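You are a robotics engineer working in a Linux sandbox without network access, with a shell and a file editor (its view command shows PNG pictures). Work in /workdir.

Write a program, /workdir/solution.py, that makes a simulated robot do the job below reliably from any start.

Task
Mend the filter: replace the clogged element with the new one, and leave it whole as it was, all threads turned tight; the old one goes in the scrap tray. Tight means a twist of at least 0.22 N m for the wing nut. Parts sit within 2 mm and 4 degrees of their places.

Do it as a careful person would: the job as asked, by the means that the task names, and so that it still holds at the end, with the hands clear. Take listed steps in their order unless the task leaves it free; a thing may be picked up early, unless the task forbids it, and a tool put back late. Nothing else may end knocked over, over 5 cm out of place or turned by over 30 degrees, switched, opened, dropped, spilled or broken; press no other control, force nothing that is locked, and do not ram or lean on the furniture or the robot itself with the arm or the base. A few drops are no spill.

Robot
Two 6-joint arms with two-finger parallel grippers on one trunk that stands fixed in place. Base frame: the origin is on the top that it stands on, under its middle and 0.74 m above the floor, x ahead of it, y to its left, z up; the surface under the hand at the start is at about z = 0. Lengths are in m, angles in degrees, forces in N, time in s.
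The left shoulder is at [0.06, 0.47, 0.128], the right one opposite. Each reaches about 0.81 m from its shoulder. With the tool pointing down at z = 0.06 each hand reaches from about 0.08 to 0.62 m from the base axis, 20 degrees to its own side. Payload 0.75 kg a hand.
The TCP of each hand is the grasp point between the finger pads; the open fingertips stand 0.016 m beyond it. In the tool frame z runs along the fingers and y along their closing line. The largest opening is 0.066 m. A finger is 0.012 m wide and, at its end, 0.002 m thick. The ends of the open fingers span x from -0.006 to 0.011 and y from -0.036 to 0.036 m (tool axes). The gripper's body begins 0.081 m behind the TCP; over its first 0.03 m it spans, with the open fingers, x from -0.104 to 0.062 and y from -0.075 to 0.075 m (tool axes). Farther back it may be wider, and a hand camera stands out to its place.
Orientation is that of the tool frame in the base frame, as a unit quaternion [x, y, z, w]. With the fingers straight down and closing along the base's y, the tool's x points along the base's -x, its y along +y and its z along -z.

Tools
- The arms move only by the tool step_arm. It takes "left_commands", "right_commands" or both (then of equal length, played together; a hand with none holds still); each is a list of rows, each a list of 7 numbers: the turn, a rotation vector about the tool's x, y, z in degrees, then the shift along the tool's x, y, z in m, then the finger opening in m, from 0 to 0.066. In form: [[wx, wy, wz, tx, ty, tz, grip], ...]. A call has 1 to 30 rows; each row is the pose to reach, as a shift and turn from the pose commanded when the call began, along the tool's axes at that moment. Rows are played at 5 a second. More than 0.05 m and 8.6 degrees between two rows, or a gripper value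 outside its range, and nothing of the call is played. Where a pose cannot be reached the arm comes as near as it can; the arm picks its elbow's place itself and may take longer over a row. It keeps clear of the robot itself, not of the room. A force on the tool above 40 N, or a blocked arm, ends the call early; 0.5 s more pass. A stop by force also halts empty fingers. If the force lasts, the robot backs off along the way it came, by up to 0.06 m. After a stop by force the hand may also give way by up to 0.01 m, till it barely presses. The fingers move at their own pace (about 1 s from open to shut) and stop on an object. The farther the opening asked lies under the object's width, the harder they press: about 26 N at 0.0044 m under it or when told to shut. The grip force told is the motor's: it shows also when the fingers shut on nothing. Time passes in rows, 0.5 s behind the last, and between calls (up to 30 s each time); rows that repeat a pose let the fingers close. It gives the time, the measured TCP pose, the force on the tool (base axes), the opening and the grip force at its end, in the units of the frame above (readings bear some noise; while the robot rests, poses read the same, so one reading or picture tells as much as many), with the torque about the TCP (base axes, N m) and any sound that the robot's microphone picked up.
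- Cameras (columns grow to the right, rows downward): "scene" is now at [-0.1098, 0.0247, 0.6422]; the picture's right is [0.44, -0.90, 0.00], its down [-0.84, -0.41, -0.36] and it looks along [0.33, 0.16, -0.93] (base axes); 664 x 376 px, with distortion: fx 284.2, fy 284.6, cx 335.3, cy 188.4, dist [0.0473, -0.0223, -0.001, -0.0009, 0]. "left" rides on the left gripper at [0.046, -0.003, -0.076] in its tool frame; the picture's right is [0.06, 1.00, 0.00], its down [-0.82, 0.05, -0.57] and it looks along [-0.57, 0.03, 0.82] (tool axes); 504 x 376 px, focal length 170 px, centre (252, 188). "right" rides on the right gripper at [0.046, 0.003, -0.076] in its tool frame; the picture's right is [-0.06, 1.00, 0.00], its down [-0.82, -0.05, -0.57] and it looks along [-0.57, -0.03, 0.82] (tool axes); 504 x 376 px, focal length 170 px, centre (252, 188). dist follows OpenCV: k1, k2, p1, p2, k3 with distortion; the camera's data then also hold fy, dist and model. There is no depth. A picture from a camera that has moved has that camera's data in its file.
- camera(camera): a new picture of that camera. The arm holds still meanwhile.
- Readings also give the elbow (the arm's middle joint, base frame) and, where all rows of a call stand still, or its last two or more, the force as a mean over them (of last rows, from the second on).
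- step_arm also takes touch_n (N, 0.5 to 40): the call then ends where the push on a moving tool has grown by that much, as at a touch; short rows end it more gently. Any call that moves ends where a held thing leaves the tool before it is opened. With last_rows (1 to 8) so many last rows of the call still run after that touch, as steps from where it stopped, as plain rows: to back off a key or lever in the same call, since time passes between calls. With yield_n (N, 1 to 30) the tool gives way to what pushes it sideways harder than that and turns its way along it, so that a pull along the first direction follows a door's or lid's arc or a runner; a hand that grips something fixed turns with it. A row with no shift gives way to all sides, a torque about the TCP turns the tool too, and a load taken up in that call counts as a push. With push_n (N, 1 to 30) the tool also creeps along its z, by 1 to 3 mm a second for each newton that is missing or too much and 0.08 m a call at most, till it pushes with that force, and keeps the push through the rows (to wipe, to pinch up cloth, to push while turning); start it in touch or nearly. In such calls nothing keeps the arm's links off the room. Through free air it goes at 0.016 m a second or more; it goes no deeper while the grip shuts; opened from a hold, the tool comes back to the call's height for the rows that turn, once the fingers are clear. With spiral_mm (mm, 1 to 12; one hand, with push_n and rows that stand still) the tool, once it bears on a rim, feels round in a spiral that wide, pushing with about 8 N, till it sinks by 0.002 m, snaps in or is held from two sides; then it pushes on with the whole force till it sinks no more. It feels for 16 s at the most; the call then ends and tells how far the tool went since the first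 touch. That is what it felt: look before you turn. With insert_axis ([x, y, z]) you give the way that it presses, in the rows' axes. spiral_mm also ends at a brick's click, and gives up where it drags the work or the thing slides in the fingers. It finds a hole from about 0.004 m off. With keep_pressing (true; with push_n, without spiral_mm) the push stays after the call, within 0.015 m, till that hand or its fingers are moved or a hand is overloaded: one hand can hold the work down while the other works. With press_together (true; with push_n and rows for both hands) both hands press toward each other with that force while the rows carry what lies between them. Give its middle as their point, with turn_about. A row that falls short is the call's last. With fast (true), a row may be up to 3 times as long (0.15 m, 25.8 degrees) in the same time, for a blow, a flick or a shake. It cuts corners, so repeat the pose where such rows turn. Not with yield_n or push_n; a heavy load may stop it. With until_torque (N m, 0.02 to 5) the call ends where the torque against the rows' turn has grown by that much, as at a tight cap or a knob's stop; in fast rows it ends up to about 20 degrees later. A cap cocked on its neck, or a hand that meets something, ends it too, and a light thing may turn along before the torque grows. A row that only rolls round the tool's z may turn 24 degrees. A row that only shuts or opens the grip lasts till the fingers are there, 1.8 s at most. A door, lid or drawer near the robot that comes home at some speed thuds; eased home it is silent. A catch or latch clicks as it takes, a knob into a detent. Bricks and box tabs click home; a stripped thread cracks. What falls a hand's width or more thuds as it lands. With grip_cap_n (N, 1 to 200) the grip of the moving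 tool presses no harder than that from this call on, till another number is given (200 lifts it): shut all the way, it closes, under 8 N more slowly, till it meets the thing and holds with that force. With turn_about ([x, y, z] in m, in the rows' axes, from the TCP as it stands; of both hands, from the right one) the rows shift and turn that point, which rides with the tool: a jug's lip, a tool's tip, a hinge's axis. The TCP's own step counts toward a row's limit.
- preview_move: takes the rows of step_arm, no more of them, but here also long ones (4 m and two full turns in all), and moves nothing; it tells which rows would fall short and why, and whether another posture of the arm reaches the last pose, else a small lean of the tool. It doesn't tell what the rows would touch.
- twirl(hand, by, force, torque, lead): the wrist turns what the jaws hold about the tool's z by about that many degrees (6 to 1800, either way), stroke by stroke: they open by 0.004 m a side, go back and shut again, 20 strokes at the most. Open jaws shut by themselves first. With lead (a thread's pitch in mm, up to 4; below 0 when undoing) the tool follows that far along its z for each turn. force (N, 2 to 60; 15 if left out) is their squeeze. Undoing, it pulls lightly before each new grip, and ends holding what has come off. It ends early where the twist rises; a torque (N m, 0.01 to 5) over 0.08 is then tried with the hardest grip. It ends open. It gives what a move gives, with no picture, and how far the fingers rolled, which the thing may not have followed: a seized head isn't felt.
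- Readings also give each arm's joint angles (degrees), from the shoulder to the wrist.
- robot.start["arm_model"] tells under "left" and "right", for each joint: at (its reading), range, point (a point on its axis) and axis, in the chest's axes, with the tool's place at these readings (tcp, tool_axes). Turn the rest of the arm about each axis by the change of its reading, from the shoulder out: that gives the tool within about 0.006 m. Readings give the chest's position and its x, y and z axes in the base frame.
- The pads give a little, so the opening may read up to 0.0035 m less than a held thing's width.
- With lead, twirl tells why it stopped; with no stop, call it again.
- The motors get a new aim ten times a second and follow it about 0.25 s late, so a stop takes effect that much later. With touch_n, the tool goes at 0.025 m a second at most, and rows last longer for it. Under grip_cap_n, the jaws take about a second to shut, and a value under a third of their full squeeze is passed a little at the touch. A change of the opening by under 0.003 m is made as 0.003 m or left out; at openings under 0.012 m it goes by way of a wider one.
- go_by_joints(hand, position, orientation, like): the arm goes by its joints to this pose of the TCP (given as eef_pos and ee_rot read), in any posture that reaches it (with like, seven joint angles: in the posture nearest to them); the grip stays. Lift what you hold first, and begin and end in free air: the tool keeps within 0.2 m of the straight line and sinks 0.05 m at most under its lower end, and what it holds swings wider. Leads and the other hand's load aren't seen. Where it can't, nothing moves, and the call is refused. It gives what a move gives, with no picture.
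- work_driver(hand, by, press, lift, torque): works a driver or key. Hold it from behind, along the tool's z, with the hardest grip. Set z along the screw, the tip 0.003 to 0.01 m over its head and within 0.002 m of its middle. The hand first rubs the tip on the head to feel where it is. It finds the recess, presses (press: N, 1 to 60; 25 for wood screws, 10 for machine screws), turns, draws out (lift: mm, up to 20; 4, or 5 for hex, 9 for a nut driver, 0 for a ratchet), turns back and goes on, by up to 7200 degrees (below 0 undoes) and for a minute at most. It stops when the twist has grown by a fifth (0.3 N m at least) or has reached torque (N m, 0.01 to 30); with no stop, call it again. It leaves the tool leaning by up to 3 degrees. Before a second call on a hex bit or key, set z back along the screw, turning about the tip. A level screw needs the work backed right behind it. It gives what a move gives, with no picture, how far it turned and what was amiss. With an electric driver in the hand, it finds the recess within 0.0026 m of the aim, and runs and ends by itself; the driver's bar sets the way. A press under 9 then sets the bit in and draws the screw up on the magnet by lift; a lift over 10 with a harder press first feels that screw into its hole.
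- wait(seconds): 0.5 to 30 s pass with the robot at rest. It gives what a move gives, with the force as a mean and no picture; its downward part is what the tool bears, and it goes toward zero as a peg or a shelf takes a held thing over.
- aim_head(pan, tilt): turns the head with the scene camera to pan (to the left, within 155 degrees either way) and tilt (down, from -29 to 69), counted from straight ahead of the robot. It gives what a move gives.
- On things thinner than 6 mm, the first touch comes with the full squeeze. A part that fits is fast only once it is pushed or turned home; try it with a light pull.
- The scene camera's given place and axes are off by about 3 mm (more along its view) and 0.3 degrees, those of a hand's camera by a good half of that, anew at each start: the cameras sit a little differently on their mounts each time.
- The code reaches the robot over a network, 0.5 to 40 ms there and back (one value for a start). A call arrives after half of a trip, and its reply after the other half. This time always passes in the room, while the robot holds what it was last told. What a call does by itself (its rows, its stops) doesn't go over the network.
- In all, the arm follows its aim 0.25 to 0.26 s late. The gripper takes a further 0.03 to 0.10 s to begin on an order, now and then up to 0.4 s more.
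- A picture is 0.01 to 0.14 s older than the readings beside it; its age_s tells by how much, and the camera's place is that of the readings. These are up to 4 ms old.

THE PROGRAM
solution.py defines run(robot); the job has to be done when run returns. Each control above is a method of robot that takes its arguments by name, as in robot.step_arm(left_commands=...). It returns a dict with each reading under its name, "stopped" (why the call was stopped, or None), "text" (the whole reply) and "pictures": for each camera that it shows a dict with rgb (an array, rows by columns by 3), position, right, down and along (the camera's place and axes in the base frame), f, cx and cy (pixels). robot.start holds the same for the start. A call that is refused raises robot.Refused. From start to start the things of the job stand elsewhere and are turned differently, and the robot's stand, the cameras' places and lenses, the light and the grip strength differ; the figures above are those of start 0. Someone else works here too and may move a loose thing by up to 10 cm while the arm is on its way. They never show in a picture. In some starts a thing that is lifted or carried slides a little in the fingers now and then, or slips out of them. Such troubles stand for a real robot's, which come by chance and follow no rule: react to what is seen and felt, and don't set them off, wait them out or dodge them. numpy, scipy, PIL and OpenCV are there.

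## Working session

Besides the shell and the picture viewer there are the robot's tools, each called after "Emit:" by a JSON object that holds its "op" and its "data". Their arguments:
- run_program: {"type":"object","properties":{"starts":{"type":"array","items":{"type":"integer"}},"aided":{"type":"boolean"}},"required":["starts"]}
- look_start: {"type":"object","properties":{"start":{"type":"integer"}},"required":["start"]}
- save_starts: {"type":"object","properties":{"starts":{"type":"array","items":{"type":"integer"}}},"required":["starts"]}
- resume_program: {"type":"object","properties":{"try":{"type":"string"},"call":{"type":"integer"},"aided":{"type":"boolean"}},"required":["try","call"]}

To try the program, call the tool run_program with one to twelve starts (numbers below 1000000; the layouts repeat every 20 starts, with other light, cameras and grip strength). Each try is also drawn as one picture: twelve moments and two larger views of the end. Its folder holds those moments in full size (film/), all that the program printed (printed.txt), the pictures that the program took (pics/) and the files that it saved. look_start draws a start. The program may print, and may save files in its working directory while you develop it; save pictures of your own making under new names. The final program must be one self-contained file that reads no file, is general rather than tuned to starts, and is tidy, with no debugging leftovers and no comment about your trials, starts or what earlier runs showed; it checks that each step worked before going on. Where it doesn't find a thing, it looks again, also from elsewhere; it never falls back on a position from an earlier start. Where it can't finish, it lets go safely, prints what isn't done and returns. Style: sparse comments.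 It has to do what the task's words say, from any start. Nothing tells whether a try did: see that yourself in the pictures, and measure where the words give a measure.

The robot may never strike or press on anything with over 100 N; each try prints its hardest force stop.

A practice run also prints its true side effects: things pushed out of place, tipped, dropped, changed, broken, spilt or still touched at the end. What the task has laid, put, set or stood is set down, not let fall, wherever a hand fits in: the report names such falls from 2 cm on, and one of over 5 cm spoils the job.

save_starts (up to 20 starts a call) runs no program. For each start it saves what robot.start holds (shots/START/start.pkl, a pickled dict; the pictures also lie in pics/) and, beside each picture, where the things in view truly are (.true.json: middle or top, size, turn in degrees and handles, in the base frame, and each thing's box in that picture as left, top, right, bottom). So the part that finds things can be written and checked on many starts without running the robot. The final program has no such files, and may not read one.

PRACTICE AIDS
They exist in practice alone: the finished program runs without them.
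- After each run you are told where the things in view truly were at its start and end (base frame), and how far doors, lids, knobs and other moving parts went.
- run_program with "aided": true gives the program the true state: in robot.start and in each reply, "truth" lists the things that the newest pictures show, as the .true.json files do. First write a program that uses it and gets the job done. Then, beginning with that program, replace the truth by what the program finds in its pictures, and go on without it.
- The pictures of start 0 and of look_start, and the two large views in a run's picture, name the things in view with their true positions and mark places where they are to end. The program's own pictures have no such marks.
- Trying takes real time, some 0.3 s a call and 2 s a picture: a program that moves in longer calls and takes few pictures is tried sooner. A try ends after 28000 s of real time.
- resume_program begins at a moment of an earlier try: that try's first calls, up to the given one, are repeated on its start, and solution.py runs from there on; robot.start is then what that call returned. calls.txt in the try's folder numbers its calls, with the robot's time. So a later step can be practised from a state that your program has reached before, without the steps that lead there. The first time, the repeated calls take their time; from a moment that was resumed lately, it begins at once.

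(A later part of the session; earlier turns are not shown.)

```bash
cd /workdir && sed -n 1,420p dev/job.py
```

```text
# The job

ROD_TOP = 0.1165
THREAD_START = 0.113
THREAD_LEAD = 1.25 * MM
OVER_ROD = ROD_TOP + 0.035
NUT_OPENING = 0.058
SNUG = 0.013
TRAY_FLOOR = 0.004
BLOCK_TOP = 0.025
YAWS = range(0, 360, 15)
PITCHES = (0, 15, 30, 40)
GRID = 5 * MM
GRID_CORNER = np.array([-0.1, -0.7])


class Job:
    def __init__(self, robot):
        self.robot = robot
        self.hands = self.right, self.left = Hand(robot, "right"), Hand(robot, "left")
        self.nut = Part("wing nut", 0.021, 0.020, nut_edges, BRASS, 0.25, 0.106, 0.007, 0.0165, NUT_FALLS, range(0, 180, 12))
        self.nut.hull = NUT_HULL
        self.cover = Cover("cover", 0.028, 0.078, cover_edges, ANY, 0.6, 0.028, 0.058, 0.0555, ([90, 0, 0], [180, 0, 0]))
        self.collar = Part("collar", 0.017, 0.010, collar_edges, BRASS, 0.45, 0.090, 0.007, 0.033)
        self.old = Part("clogged element", 0.021, 0.056, functools.partial(element_edges, kind=DARK), DARK, 0.4, 0.034, 0.040, 0.0395)
        self.new = Part("new element", 0.021, 0.056, functools.partial(element_edges, kind=BRASS), BRASS, 0.04, 0.034, 0.040, 0.0395)
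        self.tray = Thing("scrap tray", 0.089, 0.03, tray_edges, RED, 0.5, range(0, 180, 12))
        self.filter = Thing("filter", 0.072, ROD_TOP, self.filter_edges, BLUE, 0.2, range(0, 180, 15))
        self.order = [self.new, self.collar, self.cover, self.nut]
        self.stack = [self.old, self.collar, self.cover, self.nut]
        self.loose = [self.new]
        self.scene_shift = np.zeros(3)
        self.room = None
        self.scrapped = self.tight = self.unseated = self.regrip = False

    # Finding things

    def filter_edges(self, eye):
        curve = base_edges(eye)
        for radius, low, high in [(0.005, 0.03, ROD_TOP)] + [(p.radius + MM, p.seat + 2 * MM, p.seat + p.height) for p in self.stack]:
            curve = curve[~behind_can(curve[:, :3], eye, radius, low, high)]
        if self.cover in self.stack and not self.right.calibrated:
            cover = placed(cover_edges(eye - self.cover.seat * UP), frame(self.cover.seat * UP))
            curve = np.vstack([curve, cover[cover[:, 9] == ANY]])
        return curve

    def scene(self):
        pic = Picture(self.robot.camera(camera="scene")["pictures"]["scene"])
        pic.camera = moved(pic.camera, self.scene_shift)
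        return pic

    def first_survey(self):
        for pan, tilt in ((0, 65), (0, 52), (-25, 58), (25, 58)):
            self.robot.aim_head(pan=pan, tilt=tilt)
            pic = self.scene()
            fits = [self.filter.search(pic, places_around([0.28, -0.05], 0.4, 0.025), 0.025)]
            if fits[0] and fits[0].score > 0.35:
                centre = fits[0].pose[:3, 3]
                places = [place for place in places_around(centre, 0.45, 0.025) if place[0] < centre[0] + 0.2]
                fits += [thing.search(pic, places, 0.025) for thing in (self.tray, self.new)]
                if all(fit and fit.score > 0.35 for fit in fits):
                    break
        else:
            raise Trouble("the filter, the new element or the scrap tray is not to be seen")
        for thing, fit in zip((self.filter, self.tray, self.new), fits):
            thing.pose = upright([*fit.pose[:2, 3], 0], heading(fit.pose[:, 0]))
            print("found", thing.name, thing.pose[:3, 3] * 1000, fit.score)  # DEV
        self.map_room(pic, fits)

    def map_room(self, pic, fits):
        """Maps each bench point's distance from whatever is no part of the job."""
        known = np.any([pic.patch(fit.uv) for fit in fits], axis=0).astype(np.uint8)
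        busy = pic.busy & (cv2.dilate(known, np.ones((15, 15), np.uint8)) == 0) | (pic.clear == 0)
        _, labels, stats, _ = cv2.connectedComponentsWithStats(busy.astype(np.uint8))
        busy = (busy & (stats[labels, cv2.CC_STAT_AREA] > 70)).astype(np.uint8)
        x, y = np.mgrid[:160, :280] * GRID + GRID_CORNER[:, None, None]
        taken = pic.sample(cv2.dilate(busy, np.ones((2, 2), np.uint8)), pic.project(np.dstack([x, y, 0 * x])))
        fx, fy = self.filter.spot[:2]
        behind = np.argwhere((taken > 0) & (np.abs(x - fx - 0.13) < 0.07) & (np.abs(y - fy) < 0.14))
        if len(behind):
            # The filter hides the middle of what stands behind it.
            cv2.fillConvexPoly(taken, cv2.convexHull(behind[:, ::-1].astype(np.int32)), 1)
        taken = cv2.morphologyEx(taken, cv2.MORPH_CLOSE, cv2.getStructuringElement(cv2.MORPH_ELLIPSE, (21, 21)))
        self.room = GRID * (cv2.distanceTransform(1 - taken, cv2.DIST_L2, 5) - cv2.distanceTransform(taken, cv2.DIST_L2, 5))

    def room_at(self, points):
        cell = np.clip(np.round((points[..., :2] - GRID_CORNER) / GRID).astype(int), 0, np.array(self.room.shape) - 1)
        return self.room[cell[..., 0], cell[..., 1]]

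    def places(self, centre, radius):
        return [place for place in places_around(centre, radius, 0.025) if self.room_at(place) > -0.02]

    def search_among(self, pic, thing, places):
        """Searches for a thing among the others, which could be taken for it, as could the filter's brass ports."""
        hulls = [carry(part.pose, 1.05 * part.hull) for part in self.stack + self.loose if part is not thing]
        hulls += [carry(self.filter.pose, PORT * [1, side, 1]) for side in (1, -1)]
        taken = [(self.filter.spot, 0.04)] + [(part.spot, 0.022) for part in self.loose if thing not in (part, self.tray)]
        return thing.search(pic.without(hulls), places, 0.025, taken)

    def spot_thing(self, pic, thing):
        """Looks for a thing where it was, then round about."""
        near = thing.search(pic, [thing.spot], 0.014)
        if near and near.score > 0.6:
            return near
        fit = self.search_among(pic, thing, self.places(thing.spot, 0.13))
        return max((f for f in (near, fit) if f and f.score > 0.35), key=lambda f: f.score + 0.1 * (f is near), default=None)

    def survey(self):
        """Follows loose things that have been moved, unless an arm hides them or a hand has seen them from close by."""
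        pic = self.scene().without(self.right.hulls() + self.left.hulls())
        for thing in [self.tray] + self.loose:
            shown = pic.sample(pic.clear, pic.project(carry(thing.pose, thing.box(0.6 * thing.radius)))).all()
            fit = self.spot_thing(pic, thing) if shown and not thing.fallen and not thing.sighted else None
            print("survey", thing.name, fit and (fit.score, gap(thing.pose, fit.pose)[:3] * 1000))  # DEV
            if fit and fit.score > 0.45 and norm(gap(thing.pose, fit.pose)[:2]) > 0.015:
                thing.pose, thing.level = upright([*fit.pose[:2, 3], fit.level], heading(fit.pose[:, 0])), fit.level

    def views(self, spot):
        """Pictures of the bench round a spot, then from the head, then from round the filter."""
        hand, rod = self.right, self.filter.pose[:3, 3]
        for centre, back, turns in ((spot, 0.06, (0, 70, -70)), (None, 0, ()), (rod, -0.04, (90, 180, 270, 0)), (rod, 0.2, (90, 270, 20))):
            if centre is None:
                self.withdraw(hand)
                yield self.scene()
            for extra in turns:
                yaw = heading(centre - hand.shoulder) + extra
                tool = self.best_tool(hand, [pointing_down(centre + turn([0, 0, yaw]) @ [-back, 0, 0.19], yaw)])
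                if tool is not None:
                    self.use(hand)
                    hand.travel(tool)
                    yield hand.look()

    def find(self, part):
        """Finds a part that isn't where it should be: on the rod, or wherever it has come to lie."""
        hand, rod, last = self.right, self.filter.pose[:3, 3], part.middle * [1, 1, 0]
        hand.grip = OPEN
        for yaw in (hand.yaw, hand.yaw - 70) if norm(last - rod) < 0.06 else ():
            self.use(hand)
            hand.travel(pointing_down(rod + (OVER_ROD + 0.015) * UP, yaw))
            self.stack.append(part)
            if self.sight_top():
                return
        part.fallen = True
        top = [rod + (self.stack[-1].seat + self.stack[-1].height) * UP] if self.stack else []
        block = [rod + BLOCK_TOP * UP + [x, y, 0] for x in (-0.022, 0.022) for y in (-0.022, 0.022)]
        fits = []
        for count, pic in enumerate(self.views(last)):
            around = self.places(last, 0.15 if count == 0 else 0.3) + block
            found = self.search_among(pic, part, around), part.search(pic, top, 0.025)
            print("  search", part.name, [fit and (fit.score, fit.share, fit.level, untwist(fit.pose) * K) for fit in found])  # DEV
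            fits += [fit for fit in found if fit and fit.score > 0.4]
            if any(fit.score > 0.65 - 0.04 * count for fit in fits):
                break
        if not fits:
            raise Trouble(f"the {part.name} is not to be seen")
        fit = max(fits, key=lambda fit: fit.score)
        part.pose, part.level = fit.pose, fit.level
        self.loose.append(part)

    def calibrate(self, hand):
        """Finds the arm's joint errors from views of the filter."""
        centre = self.filter.pose[:3, 3]
        bearing = heading(centre - hand.shoulder)
        back = max(0.0, norm((centre - hand.shoulder)[:2]) - 0.49)
        pics, mounted = [], False
        for along, across, z, yaw in ((0.11, -0.07, 0.2, 25), (0.1, 0.08, 0.19, -35), (0, 0, 0.19, -40), (0, 0, 0.17, 40)):
            pose = pointing_down(centre + turn([0, 0, bearing]) @ [-back - along, across, z], bearing + yaw * (0.3 if back else 1))
            hand.travel(pose)
            mounted = mounted or hand.find_mount()
            pics.append(hand.look())
        fixed = self.filter.pose
        deviation = np.r_[1.5, 1, 1, 3, 1.5, 2, np.array([5 * MM, 5 * MM, 1.5]) * (0.2 if self.right.calibrated else 1)]

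        def filter_pose(x):
            return upright(fixed[:3, 3] + [x[6], x[7], 0], heading(fixed[:, 0]) + x[8])

        def misses(x):
            return np.concatenate([x / deviation] + [
                whiten @ untwist(inv(hand.forward(angles + x[:6])[0]) @ filter_pose(x) @ inv(seen)) for angles, seen, whiten in sights])

        x = np.zeros(9)
        for reach in (0.035, 0.01, 0.004):
            sights = []
            for pic in pics:
                hand.place(pic)
                start = best_shift(pic, self.filter_edges, filter_pose(x), reach)[1]
                fit = Fit(pic, self.filter_edges, filter_pose(x), spread(8, 8, 8, 4, 4, 4), pic.tool, start, (4, 4, 3, 3, 2, 2, 1.5, 1.2, 1.2))
                print("  sight", round(fit.share, 2), fit.share and fit.x * K)  # DEV
                if fit.share > 0.45:
                    covariance = fit.covariance + np.diag(spread(0.45, 0.45, 0.8, 0.35, 0.35, 0.35) ** 2)
                    sights.append((pic.angles, inv(pic.tool) @ fit.pose, np.linalg.inv(np.linalg.cholesky(covariance))))
            x = least_squares(misses, x, x_scale=deviation, loss="soft_l1", f_scale=2).x
            hand.errors = x[:6]
            print("calib", x * np.r_[np.ones(6), 1000, 1000, 1], norm(misses(x)))  # DEV
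        if len(sights) < 2 or not mounted:
            raise Trouble(f"the {hand.side} hand's camera doesn't make out the filter")
        if hand is self.right:
            self.filter.pose = filter_pose(x)
            self.scene_shift = np.array([x[6], x[7], 0])
            for thing in (self.tray, self.new):
                thing.pose = moved(thing.pose, self.scene_shift)
            for part in self.stack:
                part.pose = moved(self.filter.pose, part.seat * UP)
        hand.calibrated = True

    def sight_load(self, hand):
        """Takes a picture and measures how the load sits in the fingers. Returns the rest of the picture, and whether it could."""
        part, pic = hand.load, hand.look()
        guess, across = pic.tool @ part.held, pic.tool[:3, :2].T
        yaw = 12 if part is self.nut else 3 if part.fallen else 0.01
        firm = Fit(pic, part.model, guess, spread(1, 0.5, 0.7, 0.7, 0.8, yaw), pic.tool, best_shift(pic, part.model, guess, 0.002, across)[1])
        starts = [best_shift(pic, part.model, pic.tool @ twist([0, 0, z, 0, pitch, 0]) @ part.held, 0.008, across)
                  for z in (-0.004, 0, 0.005, 0.01) for pitch in range(-18, 19, 6)]
        slid = Fit(pic, part.model, guess, spread(5, 0.7, 5, 1.5, 8, 2 * yaw), pic.tool, max(starts, key=lambda start: start[0])[1])
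        fit = slid if slid.share > firm.share + 0.08 else firm
        print("  load", part.name, round(firm.share, 2), firm.share and firm.x * K, round(slid.share, 2), slid.share and slid.x * K)  # DEV
        if fit.share > 0.3:
            part.held = inv(pic.tool) @ fit.pose
        return pic.without([carry(pic.tool @ part.held, 1.05 * part.hull)]), fit.share > 0.3

    def sight_top(self):
        """Sights the top part on the rod, at or above its seat. If it isn't there, it is lost."""
        part, rod, pic = self.stack[-1], self.filter.pose, self.right.look()
        guesses = [rod @ upright((part.seat + rise) * UP, yaw) for rise in (0, 0.004, 0.008, 0.012) for yaw in part.yaws]
        score, start, guess = max([(*best_shift(pic, part.model, guess, 0.002), guess) for guess in guesses], key=lambda start: start[0])
        fit = Fit(pic, part.model, guess, spread(1.5, 1.5, 2, 0.5, 0.5, 10 if part is self.nut else 0.01), start=start)
        print("  on rod", part.name, round(score, 2), round(fit.share, 2), untwist(inv(rod) @ fit.pose) * K)  # DEV
        if fit.share < 0.4 or not part.looks_right(pic, fit):
            self.stack.pop()
            return False
        self.unseated = part is not self.nut and fit.pose[2, 3] > part.seat + 3.5 * MM
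        part.pose = fit.pose if part is self.nut or self.unseated else at_height(fit.pose, part.seat)
        part.fallen = False
        return True

    def check_top(self):
        name = self.stack[-1].name
        if not self.sight_top():
            raise Trouble(f"the {name} isn't to be seen on the rod")

    # Choosing grips and places

    def obstacles(self, ignored):
        """Rounded upright boxes round everything known: frame, half length, half width, rounding and top."""
        base, tray = self.filter.pose, self.tray.pose
        boxes = [(np.eye(4), 0, 0, 0.045, 1.0)] + [(frame(hand.shoulder), 0, 0, 0.1, 0.15) for hand in self.hands]
        boxes += [(base, 0.041, 0.051, 0.006, 0.007), (base, 0.036, 0.036, 0, 0.027), (base, 0.009, 0.056, 0, 0.027)]
        boxes += [(tray @ frame([0.053 * side, 0, 0]), 0, 0.066, 0.004, 0.03) for side in (1, -1)]
        boxes += [(tray @ frame([0, 0.068 * side, 0]), 0.051, 0, 0.004, 0.03) for side in (1, -1)]
        if self.filter not in ignored:
            boxes.append((base, 0, 0, 0.004 if any(part.level > 0.05 for part in ignored) else 0.025, ROD_TOP))
            boxes += [(base, 0, 0, part.radius, part.seat + part.height - 3 * MM) for part in self.stack]
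        for part in self.loose:
            if part not in ignored:
                hull = carry(part.pose, part.hull)
                boxes.append((frame(part.spot * [1, 1, 0]), 0, 0, np.linalg.norm((hull - part.spot)[:, :2], axis=1).max(), hull[:, 2].max()))
        return boxes

    def room_for(self, points, boxes):
        gaps = [self.room_at(points) + 0.3 * points[:, 2]]
        for pose, half_x, half_y, rounding, top in boxes:
            outside = np.abs(carry(inv(pose), points)[:, :2]) - [half_x, half_y]
            beside = np.linalg.norm(np.maximum(outside, 0), axis=1) + np.minimum(outside.max(1), 0) - rounding
            gaps.append(np.maximum(beside, points[:, 2] - top))
        return np.concatenate(gaps).min()

    def clearance(self, tool, boxes, width):
        """How far the hand at this pose keeps from everything else, as it closes on this width."""
        body = carry(tool, both_sides(BODY_POINTS))
        fingers = [carry(tool, both_sides(FINGER_POINTS, opening)) for opening in (width, opening_for(width))]
        return min(self.room_for(np.vstack([body, *fingers]), boxes), 10 * (body[:, 2].min() - 0.01))

    def best_tool(self, hand, tools, ignored=(), widths=None, costs=None, least=0.0015):
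        """The best of these tool poses that is clear and in reach, from above too; None if there is none."""
        boxes, options = self.obstacles(ignored), []
        for tool, width, cost in zip(tools, widths or itertools.repeat(OPEN), costs or itertools.repeat(0)):
            clearance = self.clearance(tool, boxes, width)
            leans = norm(tool[:2, 2]) > 0.14
            awkward = 1.5 * wrapped(heading(tool[:, 2]) - heading(tool[:3, 3] - hand.shoulder)) if leans else wrapped(yaw_of(tool) - hand.yaw)
            if clearance > least:
                options.append((cost + abs(awkward) / 90 - min(clearance, 0.025) / 0.01, tool))
        for _, tool in sorted(options, key=lambda option: option[0]):
            if hand.posture(tool) is not None and hand.ceiling(tool, 0.135) is not None:
                return tool
        return None

    def tool_at(self, hand, part, spot, pitch):
        """The best tool pose that holds a part standing on this spot."""
        tools = [part.gripped(frame(spot), yaw, pitch) for yaw in YAWS]
        return self.best_tool(hand, tools, [part], [part.width] * len(tools))

    def grasp(self, hand, part, pitch, ignored=(), near=None):
        """The grip on a loose part that comes nearest to holding it upright with this pitch."""
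        if abs(part.pose[2, 2]) < 0.95:
            yaws = heading(part.pose[:, 2]) + np.array([0, 180])
        else:
            yaws = heading(part.pose[:, 0]) + np.arange(0, 360, 90) if part is self.nut else YAWS
        tools = [part.gripped(part.pose, yaw, lean) for yaw in yaws for lean in (PITCHES if part.stands else range(-40, 51, 10))]
        holds = [inv(tool) @ part.pose for tool in tools]
        widths = [part.span(held) for held in holds]
        costs = [abs(part.lean(held) - pitch) / 4 + 9 * (width > part.width + 0.01) for held, width in zip(holds, widths)]
        if near is not None:
            costs = [cost + norm(gap(tool, near)[3:]) / 15 for cost, tool in zip(costs, tools)]
        return self.best_tool(hand, tools, [part, *ignored], widths, costs)

    def pinch(self, hand, part, near=None):
        """A grip of any kind, with the fingers barely open, on a part that lies too close to something."""
        banks = (0, -20, 20, -35, 35) if part.height > 0.03 else (0, -20, 20)
        tools = [part.gripped(part.pose, *attitude) for attitude in itertools.product(YAWS, (0, -20, 20, 35, 50), banks)]
        tools = [tool for tool in tools if part.span(inv(tool) @ part.pose) < 0.06]
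        widths = [part.span(inv(tool) @ part.pose) - SNUG for tool in tools]
        costs = [0 if near is None else norm(gap(tool, near)[3:]) / 30 for tool in tools]
        return self.best_tool(hand, tools, [part], widths, costs, least=-0.005)

    def way_out(self, hand, part):
        """The shift that best draws a pinched part clear."""
        boxes, hull, tool = self.obstacles([part]), carry(part.pose, part.hull), hand.pose

        def merit(shift):
            return sum((min(self.room_for(hull + share * shift, boxes), 0.05)
                        + 3 * min(self.clearance(moved(tool, share * shift), boxes, hand.opening - SNUG), 0)) / share for share in (0.2, 0.4, 0.7, 1))

        shifts = [turn([0, 0, yaw]) @ [0.07, 0, 0] for yaw in YAWS]
        return max((shift for shift in shifts if hand.ceiling(moved(tool, shift)) is not None and hand.posture(moved(tool, shift)) is not None),
                   key=merit, default=np.zeros(3))

    def grip_for_tray(self):
        """The first hand and pitch that reach into the tray."""
        for hand, pitch in itertools.product(self.hands, PITCHES):
            if self.tool_at(hand, self.old, self.tray.spot, pitch) is not None:
                return hand, pitch
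        raise Trouble("neither hand reaches the scrap tray")

    def standing(self, hand, spot, yaw, tilt=0):
        """The tool pose that rests the load on a spot, upright or tilted by so much toward the yaw."""
        part, tool = hand.load, pointing_down([0, 0, 0], yaw)
        tool = frame(axes=swing((tool @ part.held)[:3, 2], turn([0, 0, yaw]) @ turn([0, tilt, 0]) @ UP)) @ tool
        tool = part.resting((tool @ part.held)[:3, :3], spot) @ inv(part.held)
        return moved(tool, max(0, spot[2] - carry(tool, TIPS)[:, 2].min()) * UP)

    def putting(self, hand, spot, tilt=0):
        """The best tool pose for resting the load on a spot. Laid flat, its foot must not point at the shoulder."""
        tools = [self.standing(hand, spot, yaw, tilt) for yaw in YAWS]
        outward = unit(spot - hand.shoulder * [1, 1, 0])
        tools = [tool for tool in tools if abs(tilt) < 45 or (tool @ hand.load.held)[:3, 2] @ outward < 0.1]
        return self.best_tool(hand, tools, widths=[hand.span] * len(tools))

    def free_spots(self, part):
        """Places on the bench where a part can stand, the best first."""
        spots = np.array(places_around(self.filter.spot, 0.4, 0.01))
        distance = np.linalg.norm(spots - self.filter.spot, axis=1)
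        margins = [self.room_at(spots) - 0.085, distance - 0.135]
        for thing in [self.tray] + self.loose:
            wanted = thing.radius + part.radius + (0.02 if thing is self.tray else 0.06)
            margins.append(np.linalg.norm((spots - thing.spot)[:, :2], axis=1) - wanted)
        margin = np.min(margins, axis=0)
        cost = distance - 8 * np.minimum(margin, 0) - np.minimum(margin, 0.02)
        return [spots[i] for i in np.argsort(cost) if margin[i] > -0.035]

    def parking(self, hand, taker, pitch):
        """A spot, yaw and tilt for the load, where the taker can get it with this pitch.

        From a small tilt it rocks upright; where that can't be had, it is laid flat for another grip.
        """
        part = hand.load
        lean, limit = part.lean(part.held), 0.5 if hand is taker is self.right else 0.55
        spots = [spot for spot in self.free_spots(part) if 0.24 < norm((spot - hand.shoulder)[:2]) - 0.003 * min(abs(lean), 40) < limit]
        handy = [spot for spot in spots if 0.24 < norm((spot - taker.shoulder)[:2]) < limit + 0.003 * pitch]
        for tilt in np.sign(lean) * np.array([0, 10, 20] + [30] * (part.height < 0.03) + [90]):
            for spot in handy[:40] + spots[:20] if abs(lean - tilt) < 70 else ():
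                tool = self.putting(hand, spot, tilt)
                if tool is not None and (not any(spot is other for other in handy) or self.tool_at(taker, part, spot, pitch) is not None):
                    return spot, yaw_of(tool), tilt
        raise Trouble(f"there is no room on the bench for the {part.name}")

    # Taking and putting

    def withdraw(self, hand):
        if norm(gap(hand.pose, hand.rest)[:3]) > 0.05:
            hand.travel(hand.rest)

    def use(self, hand):
        self.withdraw(self.left if hand is self.right else self.right)
        if not hand.calibrated:
            self.calibrate(hand)

    def close_on(self, hand, part):
        width = part.span(inv(hand.pose) @ part.pose) if part in self.loose else part.width
        hand.set_grip(0)
        print("  closed", part.name, hand.opening, width, (inv(hand.pose) @ part.pose)[:3, 3] * 1000)  # DEV
        if abs(hand.opening - width) > 4 * MM:
            raise Trouble(f"the fingers missed the {part.name}")
        held = inv(hand.pose) @ part.pose
        if part.two_way and held[2, 2] > 0:
            held = held @ frame(part.height * UP, turn([180, 0, 0]))
        if part.fallen:
            held = frame(axes=swing(held[:3, 2], unit(held[:3, 2] * [1, 0, 1]))) @ held
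        part.held = moved(held, [0, -carry(held, part.grip * UP)[1], 0])
        hand.load, hand.span = part, hand.opening

    def let_go(self, hand, opening=None):
        hand.follow([hand.angles], hold=0, free=False)
        part, hand.load = hand.load, None
        part.pose = hand.pose @ part.held
        hand.set_grip(opening or opening_for(hand.span))

    def rise(self, hand):
        top = hand.ceiling(hand.pose)
        if top is not None and top[2, 3] > hand.pose[2, 3]:
            hand.glide(top)

    def fetch(self, part, hand, pitch=0):
        """Picks up a loose part, with this hand if it can, or else what is in its way."""
        self.survey()
        helpers = sorted(self.hands, key=lambda helper: helper is not hand)
        for helper in helpers:
            if self.grasp(helper, part, pitch) is not None:
                return self.take_from_bench(helper, part, pitch)
```

```bash
cd /workdir && sed -n 421,900p dev/job.py
```

```text
        for helper, other in itertools.product(helpers, self.loose):
            if self.grasp(helper, part, pitch, [other]) is not None and self.grasp(helper, other, 0) is not None:
                return self.take_from_bench(helper, other, 0)
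        for helper in helpers:
            if self.pinch(helper, part) is not None:
                return self.draw_clear(helper, part)
        self.loose.remove(part)
        raise Trouble(f"neither hand can get at the {part.name}")

    def close_in(self, hand, part, choose, snug=0):
        """Looks at a part from above and from close by, and brings the fingers round it. Returns False if it has been moved."""
        self.use(hand)
        tool = choose()
        for height in (0.08, 0.028):
            if tool is None:
                return False
            top = carry(part.pose, part.hull)[:, 2].max()
            view = None if part.stands else self.best_tool(hand, [pointing_down([*part.spot[:2], top + height], yaw_of(tool))], [part])
            hand.grip = opening_for(part.span(inv(tool) @ part.pose) - snug) if snug and view is None else OPEN
            hand.travel(at_height(tool, min(top + height, hand.ceiling(tool)[2, 3])) if view is None else view)
            fit = self.spot_thing(hand.look(), part)
            if fit is None and height < 0.05 and snug:
                break
            if fit is None and height < 0.05 and not part.fallen:
                return False
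            if fit is None:
                self.loose.remove(part)
                raise Trouble(f"the {part.name} isn't where it was")
            before = part.spot  # DEV
            part.pose, part.level, part.sighted = fit.pose, fit.level, True
            print("  seen", part.name, round(fit.score, 2), round(fit.share, 2), (part.spot - before) * 1000, untwist(fit.pose) * K)  # DEV
            before, tool = tool, choose(near=tool)
            if tool is None or norm(gap(before, tool)[:2]) > 0.025:
                return False
        hand.grip = opening_for(part.span(inv(tool) @ part.pose) - snug)
        above = at_height(tool, hand.pose[2, 3])
        if norm(gap(hand.pose, above)[3:]) > 25:
            hand.travel(above)
        hand.settle(above, within=2 * MM)
        hand.glide(tool, step=0.01, touch_n=15)
        hand.settle(tool, within=(3 if snug else 1.3) * MM)
        return True

    def take_from_bench(self, hand, part, pitch):
        if self.close_in(hand, part, functools.partial(self.grasp, hand, part, pitch)):
            part.fallen = not part.stands
            self.close_on(hand, part)
            self.loose.remove(part)
            self.rise(hand)

    def draw_clear(self, hand, part):
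        """Draws a part along the bench to where there is room for a good grip. It then has to be found anew."""
        if self.close_in(hand, part, functools.partial(self.pinch, hand, part), SNUG):
            hand.set_grip(0)
            shift, start = self.way_out(hand, part), hand.pose
            print("  draw", part.name, hand.opening, shift * 1000, untwist(start) * K)  # DEV
            self.loose.remove(part)
            hand.glide(moved(start, shift + 2 * MM * UP), step=0.005, free=False, touch_n=18)
            part.pose = moved(part.pose, gap(start, hand.pose)[:3])
            hand.set_grip(opening_for(hand.opening - SNUG))
            self.rise(hand)

    def go_over_rod(self):
        hand = self.right
        self.use(hand)
        hand.grip = OPEN
        hand.travel(pointing_down(self.filter.spot + OVER_ROD * UP, hand.yaw))
        self.check_top()

    def take_from_rod(self, part, pitch):
        hand = self.right
        self.go_over_rod()
        tool = self.best_tool(hand, [moved(part.gripped(part.pose, yaw, pitch), MM * UP) for yaw in YAWS], [self.filter])
        if tool is None:
            raise Trouble(f"there is no room to take the {part.name}")
        hand.settle(at_height(tool, hand.pose[2, 3]), within=2 * MM)
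        hand.glide(moved(tool, MM * UP), step=0.012, touch_n=15)
        hand.settle(tool, within_z=(1.2 if part is self.collar else 4) * MM)
        self.close_on(hand, part)
        self.stack.remove(part)
        self.unseated = False
        hand.glide(moved(hand.pose, (ROD_TOP + 0.012 - part.pose[2, 3]) * UP), step=0.012, free=False)
        self.rise(hand)

    def lower(self, hand, tool, within):
        """Lowers the load till the tool has this pose, pressing lightly. Returns whether it got there."""
        for beyond in (0.005, 0.007, 0.01):
            hand.glide(moved(tool, -beyond * UP), step=0.005, free=False, touch_n=14)
            print("  lowered", gap(tool, hand.pose)[:3] * 1000, hand.reply[hand.side + "_ft_force"])  # DEV
            if hand.pose[2, 3] < tool[2, 3] + within:
                return True
        return False

    def set_down(self, hand, spot, yaw, tilt=0):
        part = hand.load
        if not self.lower(hand, self.standing(hand, spot, yaw, tilt), 3.5 * MM):
            self.sight_load(hand)
            if carry(hand.pose @ part.held, part.hull)[:, 2].min() > spot[2] + 6 * MM:
                raise Trouble(f"something is in the way under the {part.name}")
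        self.let_go(hand)
        part.level, part.sighted, self.regrip = spot[2], False, False
        if abs(tilt) < 45:
            part.pose = frame(spot, swing(part.pose[:3, 2], UP) @ part.pose[:3, :3])
        self.loose.append(part)
        self.rise(hand)

    def park(self, hand):
        part = hand.load
        self.survey()
        spot, yaw, tilt = self.parking(hand, *(self.grip_for_tray() if part is self.old else (self.right, 0)))
        print("park", part.name, spot, yaw, tilt, part.lean(part.held))  # DEV
        hand.travel(self.standing(hand, spot + 0.025 * UP, yaw, tilt))
        self.sight_load(hand)
        self.set_down(hand, spot, yaw, tilt)

    def scrap(self, hand):
        """Stands the load in the scrap tray, or on the bench if this grip doesn't reach the tray."""
        part, tray = hand.load, self.tray
        self.survey()
        for _ in range(4):
            inward = unit((hand.shoulder - tray.spot) * [1, 1, 0])
            for spot in (tray.spot + TRAY_FLOOR * UP + step * inward for step in (0, 0.012)):
                tool = self.putting(hand, spot)
                if tool is not None:
                    break
            else:
                return self.park(hand)
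            hand.travel(moved(tool, 0.045 * UP))
            fit = self.spot_thing(self.sight_load(hand)[0], tray)
            print("  tray", fit and (fit.score, fit.share, gap(tray.pose, fit.pose) * K))  # DEV
            if fit is None:
                self.survey()
                continue
            shift = gap(tray.pose, fit.pose)[:3] * [1, 1, 0]
            if norm(shift) < 0.025:
                self.set_down(hand, spot + shift / 2, yaw_of(tool))
                self.scrapped = True
                return
            tray.pose = upright(tray.spot + shift, heading(fit.pose[:, 0]))
        raise Trouble("the scrap tray can't be made out")

    def foot(self, hand):
        return (hand.pose @ hand.load.held)[:3, 3]

    def slide_on(self, *depths):
        """Puts the load over the rod and lowers its foot to these heights in turn, feeling for the hole where it catches."""
        hand, part, axis = self.right, self.right.load, self.filter.spot
        hand.travel(self.standing(hand, axis + (ROD_TOP + 0.02) * UP, hand.yaw))
        if not self.sight_load(hand)[1] or abs(part.lean(part.held)) > (5 if part is self.nut else 20):
            raise Trouble(f"the {part.name} doesn't sit well in the fingers")
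        above = self.standing(hand, axis + (ROD_TOP + 0.007) * UP, hand.yaw)
        hand.glide(above, hold=3)
        hand.settle(above, part.held[:3, 3], (0.45 if part is self.nut else 0.8) * MM)
        print("  aimed", (self.foot(hand) - axis) * 1000, turn_of((hand.pose @ part.held)[:3, :3]))  # DEV
        for depth in depths:
            for attempt in range(3):
                if attempt == 1:
                    self.sight_load(hand)
                elif attempt == 2:
                    hand.play([hand.command] * 3, push_n=8, spiral_mm=4)
                    print("  spiral", (self.foot(hand) - axis) * 1000, hand.reply["text"][-300:])  # DEV
                left = self.foot(hand)[2] - depth
                if left < 1.2 * MM or self.lower(hand, moved(hand.pose, -left * UP), 1.2 * MM):
                    break
            else:
                raise Trouble(f"the {part.name} doesn't go onto the rod")

    def mount(self, part):
        hand = self.right
        self.slide_on(0.044 if part is self.cover else ROD_TOP - 0.005, part.seat)
        self.let_go(hand)
        self.stack.append(part)
        hand.glide(at_height(hand.pose, OVER_ROD))
        self.check_top()
        self.rise(hand)

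    # The nut

    def grip_nut(self, way, look):
        """Grips the hub where the wrist has most room to turn that way. Returns how far it can turn."""
        hand, nut = self.right, self.nut
        hand.grip = NUT_OPENING
        for looked in range(1 + look):
            if looked:
                self.check_top()
            roll = hand.angles[5] + wrapped(yaw_of(hand.pose) - heading(nut.pose[:, 0]), 180)
            roll = way * (wrapped(way * roll + ROLL_LIMIT - 90, 180) - ROLL_LIMIT + 90) - hand.angles[5]
            if abs(roll) > 5:
                hand.roll(roll)
            tool = moved(nut.gripped(nut.pose, yaw_of(hand.pose)), 2 * MM * UP)
            if looked == look or gap(hand.pose, tool)[2] < -0.01:
                if abs(gap(hand.pose, tool)[2]) > 2 * MM:
                    hand.glide(tool, step=0.01)
                hand.settle(tool, [0, 0, 0.012], 1.8 * MM)
        self.close_on(hand, nut)
        return min(180, ROLL_LIMIT - way * hand.angles[5])

    def release_nut(self):
        self.let_go(self.right, NUT_OPENING)
        self.nut.pose = upright(self.nut.pose[:3, 3], heading(self.nut.pose[:, 0]))

    def nut_follows(self, pull):
        """Pulls with this force at the most, for as long as the nut gives. Returns whether it has come along."""
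        hand = self.right
        height = hand.pose[2, 3]
        for _ in range(3):
            before, spare = hand.pose[2, 3], pull + hand.force[2]
            if spare > 0.5:
                hand.play([moved(hand.command, rise * MM * UP) for rise in np.linspace(1.2, 15.6, 13)], touch_n=min(spare, 2 * pull))
            print("  pull", spare, (hand.pose[2, 3] - height) * 1000, hand.force)  # DEV
            if not before + 0.3 * MM < hand.pose[2, 3] < height + 8 * MM:
                break
        return hand.pose[2, 3] > height + 5 * MM

    def unscrew(self):
        hand, nut = self.right, self.nut
        self.go_over_rod()
        self.tight = False
        if nut.pose[2, 3] < nut.seat + 2 * MM:
            self.filter.pose[:2, 3] = nut.pose[:2, 3]
        for stroke in range(24):
            angle = self.grip_nut(-1, stroke % 3 == 0 or stroke == 1)
            height = hand.pose[2, 3]  # DEV
            risen = nut.pose[2, 3] + angle / 360 * THREAD_LEAD
            hand.roll(-angle, rise=2 * MM)
            print("stroke", round(angle), (hand.pose[2, 3] - height) * 1000, self.foot(hand)[2] * 1000, hand.reply["right_ft_force"], hand.torque, hand.reply["clock"])  # DEV
            if (risen > THREAD_START - 2.5 * MM or stroke > 8) and self.nut_follows(max(10, stroke)):
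                self.stack.remove(nut)
                self.unseated = False
                return self.rise(hand)
            self.release_nut()
            nut.pose = at_height(nut.pose, risen)
        raise Trouble("the wing nut doesn't come off")

    def start_nut(self):
        hand, nut = self.right, self.nut
        self.slide_on(THREAD_START)
        self.stack.append(nut)
        self.tight = False
        hand.roll(min(200, ROLL_LIMIT - hand.angles[5]), rise=-3 * MM, until_torque=0.2)
        self.release_nut()

    def tighten(self):
        hand, nut = self.right, self.nut
        if norm(hand.pose[:3, 3] - nut.middle) > 0.02:
            self.go_over_rod()
        drags, late, jams = [0.12], False, 0
        for stroke in range(18):
            angle = self.grip_nut(1, late or jams > 0 or stroke % 2 == 0)
            late = late or nut.pose[2, 3] < nut.seat + 2.2 * MM
            stopped = hand.roll(angle, rise=-2 * MM, speed=8 if late else 22.5, until_torque=0.2)
            print("stroke", round(angle), late, self.foot(hand)[2] * 1000, hand.reply["right_ft_force"], hand.torque, hand.reply["clock"])  # DEV
            if not late:
                jams = jams + 1 if stopped else 0
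                drags += [] if stopped else [hand.torque[2]]
            # The hub slips in the fingers till the wings bear on them; from there on the twist rises.
            while stopped and late and not self.tight and hand.angles[5] < ROLL_LIMIT:
                hand.follow([hand.angles + [0, 0, 0, 0, 0, step] for step in (1.5, 3)], hold=3, free=False)
                self.tight = hand.torque[2] > np.median(drags) + 0.33
                print("  proof", hand.angles[5], hand.torque, np.median(drags))  # DEV
            self.release_nut()
            if self.tight:
                self.check_top()
                return self.rise(hand)
            if jams == 3:
                break
        self.unseated = True
        raise Trouble("the wing nut doesn't run down the rod")

    # The whole

    def get_ready(self):
        for hand in self.hands[::-1]:
            hand.jump(hand.posture(hand.rest))
        self.first_survey()
        self.calibrate(self.right)

    @property
    def due(self):
        """The part that goes onto the rod next; None if the filter is whole or something has to come off first."""
        count = len(self.stack)
        return self.order[count] if count < 4 and self.stack == self.order[:count] and not self.unseated else None

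    def deliver(self, hand):
        part = hand.load
        held_well = hand is self.right and abs(part.lean(part.held)) < 8 and hand.span < part.width + 0.005
        if part is self.old and not self.regrip:
            self.scrap(hand)
        elif part is not self.due or self.regrip or not held_well:
            self.park(hand)
        elif part is self.nut:
            self.start_nut()
        else:
            self.mount(part)

    def take_off(self, part):
        if part is self.nut:
            return self.unscrew()
        hand, pitch = self.right, 0
        if part is self.old:
            self.survey()
            hand, pitch = self.grip_for_tray()
        self.take_from_rod(part, pitch if hand is self.right else 0)

    def old_in_tray(self):
        return self.old in self.loose and np.all(np.abs(carry(inv(self.tray.pose), self.old.middle)[:2]) < [0.045, 0.06])

    def step(self):
        """Does the next thing that is due. Returns False if there is none."""
        loaded = [hand for hand in self.hands if hand.load]
        lost = [part for part in [self.old] + self.order if part not in self.stack + self.loose]
        if not self.right.calibrated:
            self.get_ready()
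        elif loaded:
            self.deliver(loaded[0])
        elif lost:
            self.find(lost[0])
        elif astray := [part for part in self.loose if norm((part.spot - self.filter.spot)[:2]) < 0.06]:
            self.fetch(astray[0], self.right)
        elif self.due:
            self.fetch(self.due, self.right)
        elif self.stack != self.order or self.unseated:
            self.take_off(self.stack[-1])
        elif not self.tight:
            self.tighten()
        elif not self.scrapped:
            self.fetch(self.old, *self.grip_for_tray())
        else:
            for hand in self.hands:
                self.withdraw(hand)
            self.survey()
            self.scrapped = self.old_in_tray()
            return not self.scrapped
        return True

    def back_off(self):
        """Gets the hands clear after a trouble. What they hold is then put down for a new grip."""
        for hand in self.hands:
            if hand.load in self.stack:
                self.release_nut()
            elif hand.load:
                self.regrip = True
            else:
                hand.set_grip(max(hand.grip, opening_for(hand.opening)))
            hand.leave_limits()
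            self.rise(hand)

    def give_up(self):
        for hand in self.hands:
            if hand.load:
                hand.glide(at_height(hand.pose, 0.01), step=0.005, free=False, touch_n=14)
                self.let_go(hand)
            self.rise(hand)
            self.withdraw(hand)

    def undone(self):
        tasks = [f"the {part.name} isn't fitted" for part in self.order if part not in self.stack or self.old in self.stack]
        tasks += ["the wing nut isn't tight"] * (not self.tight) + ["the clogged element isn't in the scrap tray"] * (not self.scrapped)
        return tasks or ["the hands may not be clear"]


def run(robot):
    job = Job(robot)
    work(robot, job)  # DEV
def work(robot, job):  # DEV
    troubles = in_a_row = 0
    for _ in range(150):
        try:
            if in_a_row:
                job.back_off()
            if not job.step():
                print("The filter is mended and the clogged element is in the scrap tray.")
                return
            in_a_row = 0
            mark(job, f"{_:02d}")  # DEV
        except (Trouble, robot.Refused) as trouble:
            print(f"Trouble: {trouble}.")
            troubles, in_a_row = troubles + 1, in_a_row + 1
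            mark(job, f"{_:02d}t")  # DEV
            if troubles > 24 or in_a_row > 6:
                break
    try:
        job.give_up()
    except (Trouble, robot.Refused) as trouble:
        print(f"Trouble: {trouble}.")
    print(f"Not done: {'; '.join(job.undone())}.")
```

```bash
cd /workdir && ls runs | tail -14; cat o; cat rep; W=170 ./o 045_start716 'stroke|pull|Trouble|on rod|search|closed|seen' | head -80
```

```text
044_start630
044_start636
045_start14
045_start700
045_start703
045_start704
045_start707
045_start709
045_start711
045_start712
045_start715
045_start716
045_start718
045_start733
#!/bin/bash
# o RUN [pattern]
d=/workdir/runs/$1; [ -z "$1" -o "$1" = . ] && d=$(/workdir/last)
if [ -n "$2" ]; then grep -E "$2" $d/out.txt; else grep -v "survey\|  sight\|calib\|^\[[0-9]*\] ==\|as much as was asked" $d/out.txt; fi | sed -E "s/'size': \[[^]]*\],?//; s/'box': \[[^]]*\],?//; s/'name': '[a-z ]*',//; s/(\.[0-9]{3})[0-9]+/\1/g; s/ +/ /g; s/np.float64//g; s/array//g" | cut -c1-${W:-150}
#!/bin/bash
cd /workdir; for d in runs/$1_*; do echo "== $(basename $d) $(grep mount $d/out.txt | head -1 | cut -c5-16) cal $(grep -E "calib" $d/out.txt | sed -n 3p | awk '{print $NF}') pulls $(grep -E "^\[[0-9]+\] +pull" $d/out.txt | awk '{printf "%.0f ", $4}') twist $(grep proof $d/out.txt | tail -1 | cut -d'[' -f3) $(tail -1 $d/out.txt | cut -c1-28)"; W=150 ./o $(basename $d) "Trouble|thud|Not done|Traceback|spiral|sound" | head -12; done
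[15] on rod wing nut 0.61 0.82 [ 0.11 -0.39 105.49 0.01 -0.03 90.1 ]
[18] on rod wing nut 0.58 0.96 [ 0.78 0.55 105.59 0.13 0.12 90.12]
[19] closed wing nut 0.017 0.017 [ 0.32 0.72 17.34]
[20] stroke 180 0.664 106.257 [0.8, 3.8, -6.0] [ 0.14 -0.01 -0.18] 37.7
[24] on rod wing nut 0.61 0.96 [ 0.8 0.66 106.41 0.06 0.11 89.38]
[25] closed wing nut 0.017 0.017 [-0.25 0.69 18.04]
[26] stroke 180 0.865 107.276 [-3.5, -2.9, -7.0] [ 0.19 -0.03 -0.17] 46.5
[31] closed wing nut 0.017 0.017 [-0.23 -0.3 20.14]
[32] stroke 180 0.656 107.694 [-4.1, -3.5, -10.0] [ 0.24 -0.01 -0.15] 56.1
[36] on rod wing nut 0.66 0.95 [ 0.99 0.43 107.47 0.14 0.16 88.48]
[38] closed wing nut 0.017 0.017 [-0.18 0.94 18.14]
[39] stroke 180 0.508 107.975 [0.1, -2.5, -8.2] [ 0.16 0.01 -0.16] 66.3
[43] closed wing nut 0.017 0.017 [-0.54 0.04 19.61]
[44] stroke 180 0.731 108.823 [-0.3, -1.7, -4.4] [ 0.14 0.05 -0.16] 74.6
[48] closed wing nut 0.017 0.017 [ 0.8 -0.16 20.85]
[49] stroke 180 0.769 109.484 [-0.2, 0.9, -3.2] [ 0.25 0.03 -0.21] 83.0
[53] on rod wing nut 0.75 0.95 [ 0.9 0.62 109.46 -0.01 0.04 86.89]
[55] closed wing nut 0.017 0.017 [ 1. 0.78 18.86]
[56] stroke 180 0.918 110.373 [-1.0, 1.7, -8.7] [ 0.17 -0.04 -0.14] 93.3
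[60] closed wing nut 0.017 0.017 [-0.95 0.02 20.35]
[61] stroke 180 0.741 110.832 [-1.0, 0.4, -3.8] [-0.16 0.25 -0.1 ] 101.7
[63] pull 6.2 -0.0 [0.6 2.5 0.7]
[67] closed wing nut 0.017 0.017 [ 2.06 -0.13 20.6 ]
[68] stroke 180 1.122 111.833 [-0.9, 1.5, -8.3] [ 0.42 -0.02 -0.16] 112.5
[70] pull 1.7 0.101 [-0.6 -1. -1.7]
[74] on rod wing nut 0.78 0.98 [ 0.79 0.18 110.65 0.09 0.1 84.42]
[76] closed wing nut 0.017 0.017 [ 0.39 0.66 18.16]
[77] stroke 180 0.504 111.158 [-3.8, -1.3, -10.4] [ 0.28 0.01 -0.17] 124.6
[77] pull -0.4 0.0 [ -3.8 -1.3 -10.4]
[81] closed wing nut 0.017 0.017 [-0.38 -0.01 19.25]
[82] stroke 180 1.521 112.802 [0.6, 1.7, 0.2] [-0.06 0.03 -0.11] 133.0
[83] pull 10.2 13.785 [-0.4 -1. -4.7]
[85] Trouble: the wing nut slipped out of the fingers.
[90] on rod wing nut 0.72 0.91 [ -0.04 -0.3 112.68 0.06 0.04 81.1 ]
[92] on rod wing nut 0.71 0.91 [ 0.11 -0.24 112.64 0.09 0.07 81.16]
[95] on rod wing nut 0.72 0.97 [ 0.92 0.13 112.1 0.07 0.08 80.87]
[96] closed wing nut 0.017 0.017 [ 0.64 0.93 18.57]
[97] stroke 180 2.519 114.618 [1.0, 2.2, -3.2] [ 0. 0.05 -0.13] 154.3
[98] pull 6.8 13.47 [-1. -1.4 -4.9]
[109] on rod cover 0.88 0.74 [-0.34 -0.49 28.04 -0.08 0.22 0. ]
[111] closed cover 0.055 0.056 [ 0.67 0.41 69.13]
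[122] on rod collar 0.85 0.58 [-0.14 -0.77 89.92 0.01 -0.01 0. ]
[124] closed collar 0.033 0.033 [ 0.1 0.23 16.96]
[136] on rod clogged element 0.69 0.78 [ 0.1 -0.18 33.79 0.26 -0.21 -0. ]
[139] closed clogged element 0.04 0.04 [28.13 -0.47 43.08]
[152] seen new element 0.72 0.7 [ 0.55 -0.78 0. ] [169.89 -58. -0.73 0.14 0.05 -0. ]
[154] seen new element 0.76 0.63 [ 0.42 -0.42 0. ] [170.33 -58.41 -0.35 0.16 0.03 0. ]
[156] closed new element 0.04 0.039 [-0.21 1.04 49.64]
[167] on rod new element 0.73 0.73 [ 0.35 -0.41 35.12 0.25 -0.02 0. ]
[171] seen collar 0.85 0.82 [-0.4 -0.94 0. ] [ 131.35 -163.05 -0.61 0. -0.01 0. ]
[173] seen collar 0.83 0.71 [ 0.31 -0.23 0. ] [ 131.66 -163.27 -0.3 0.01 -0. -0. ]
[175] closed collar 0.033 0.033 [-0.72 0.55 16.18]
[187] on rod collar 0.79 0.65 [-0.11 -1.02 89.26 0.02 0.01 -0. ]
[191] seen cover 0.74 0.63 [-0.27 -1.21 0. ] [ 351.52 -263.25 -0.32 0.1 -0.06 0. ]
[193] seen cover 0.77 0.71 [ 0.53 -0.19 0. ] [ 351.95 -263.48 0.06 0.04 0.1 0. ]
[196] closed cover 0.055 0.055 [-0.26 1.41 68.09]
[207] on rod cover 0.85 0.82 [-0.07 -0.21 27.99 -0.12 0.22 0. ]
[211] seen wing nut 0.8 0.94 [-1.28 -0.64 0. ] [ 210.48 -222.75 -0.2 0.01 -0. 81.18]
[213] seen wing nut 0.77 0.86 [ 0.64 -0.47 0. ] [ 211.12 -223.22 0.14 -0.01 -0.02 81.12]
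[217] closed wing nut 0.017 0.017 [ 0.39 0.39 15.76]
[227] on rod wing nut 0.76 0.95 [ 0.11 0.03 111.34 -0.03 -0.04 71.08]
[229] closed wing nut 0.017 0.017 [-0. -0.18 17.29]
[230] stroke 180 False 110.744 [3.7, 4.1, 5.6] [-0.13 0.02 0.18] 377.2
[236] closed wing nut 0.017 0.017 [ 0.58 0.2 18.75]
[237] stroke 180 False 110.037 [-1.2, -1.9, 9.4] [-0.11 0. 0.13] 389.0
[241] on rod wing nut 0.76 0.96 [ 0.09 -0.05 110.18 0.05 0.02 72.32]
[243] closed wing nut 0.017 0.017 [ 0.48 -0.24 20.07]
[244] stroke 180 False 109.214 [0.8, 0.2, 7.5] [-0.13 0.07 0.12] 399.1
[248] closed wing nut 0.017 0.017 [-0.61 0.29 17.57]
[249] stroke 180 False 108.321 [1.3, -0.6, 3.7] [-0.14 -0.02 0.16] 407.9
[253] on rod wing nut 0.71 0.94 [ 0.25 0.4 108.11 -0.13 -0.09 74.63]
[255] closed wing nut 0.017 0.017 [ 0.27 -0.21 18.03]
[256] stroke 180 True 107.313 [-3.3, -1.6, 3.3] [ 0.02 -0.13 0.13] 421.3
[260] on rod wing nut 0.64 0.95 [ -0.09 0.33 107.66 -0.03 0.01 75.6 ]
[262] closed wing nut 0.017 0.017 [ 0.51 0.13 19.59]
[263] stroke 180 True 106.702 [0.3, -0.9, 5.2] [-0.16 0. 0.14] 433.9
[267] on rod wing nut 0.62 0.9 [ 0.17 0.37 107.35 -0.1 -0.08 76.45]
[268] closed wing nut 0.017 0.017 [-0.42 -0.21 16.75]
[269] stroke 180 True 106.505 [1.5, -0.7, 5.1] [-0.11 -0.05 0.17] 448.2
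[273] on rod wing nut 0.59 0.88 [ 0.07 -0.1 106.99 -0.05 -0.03 77.94]
```

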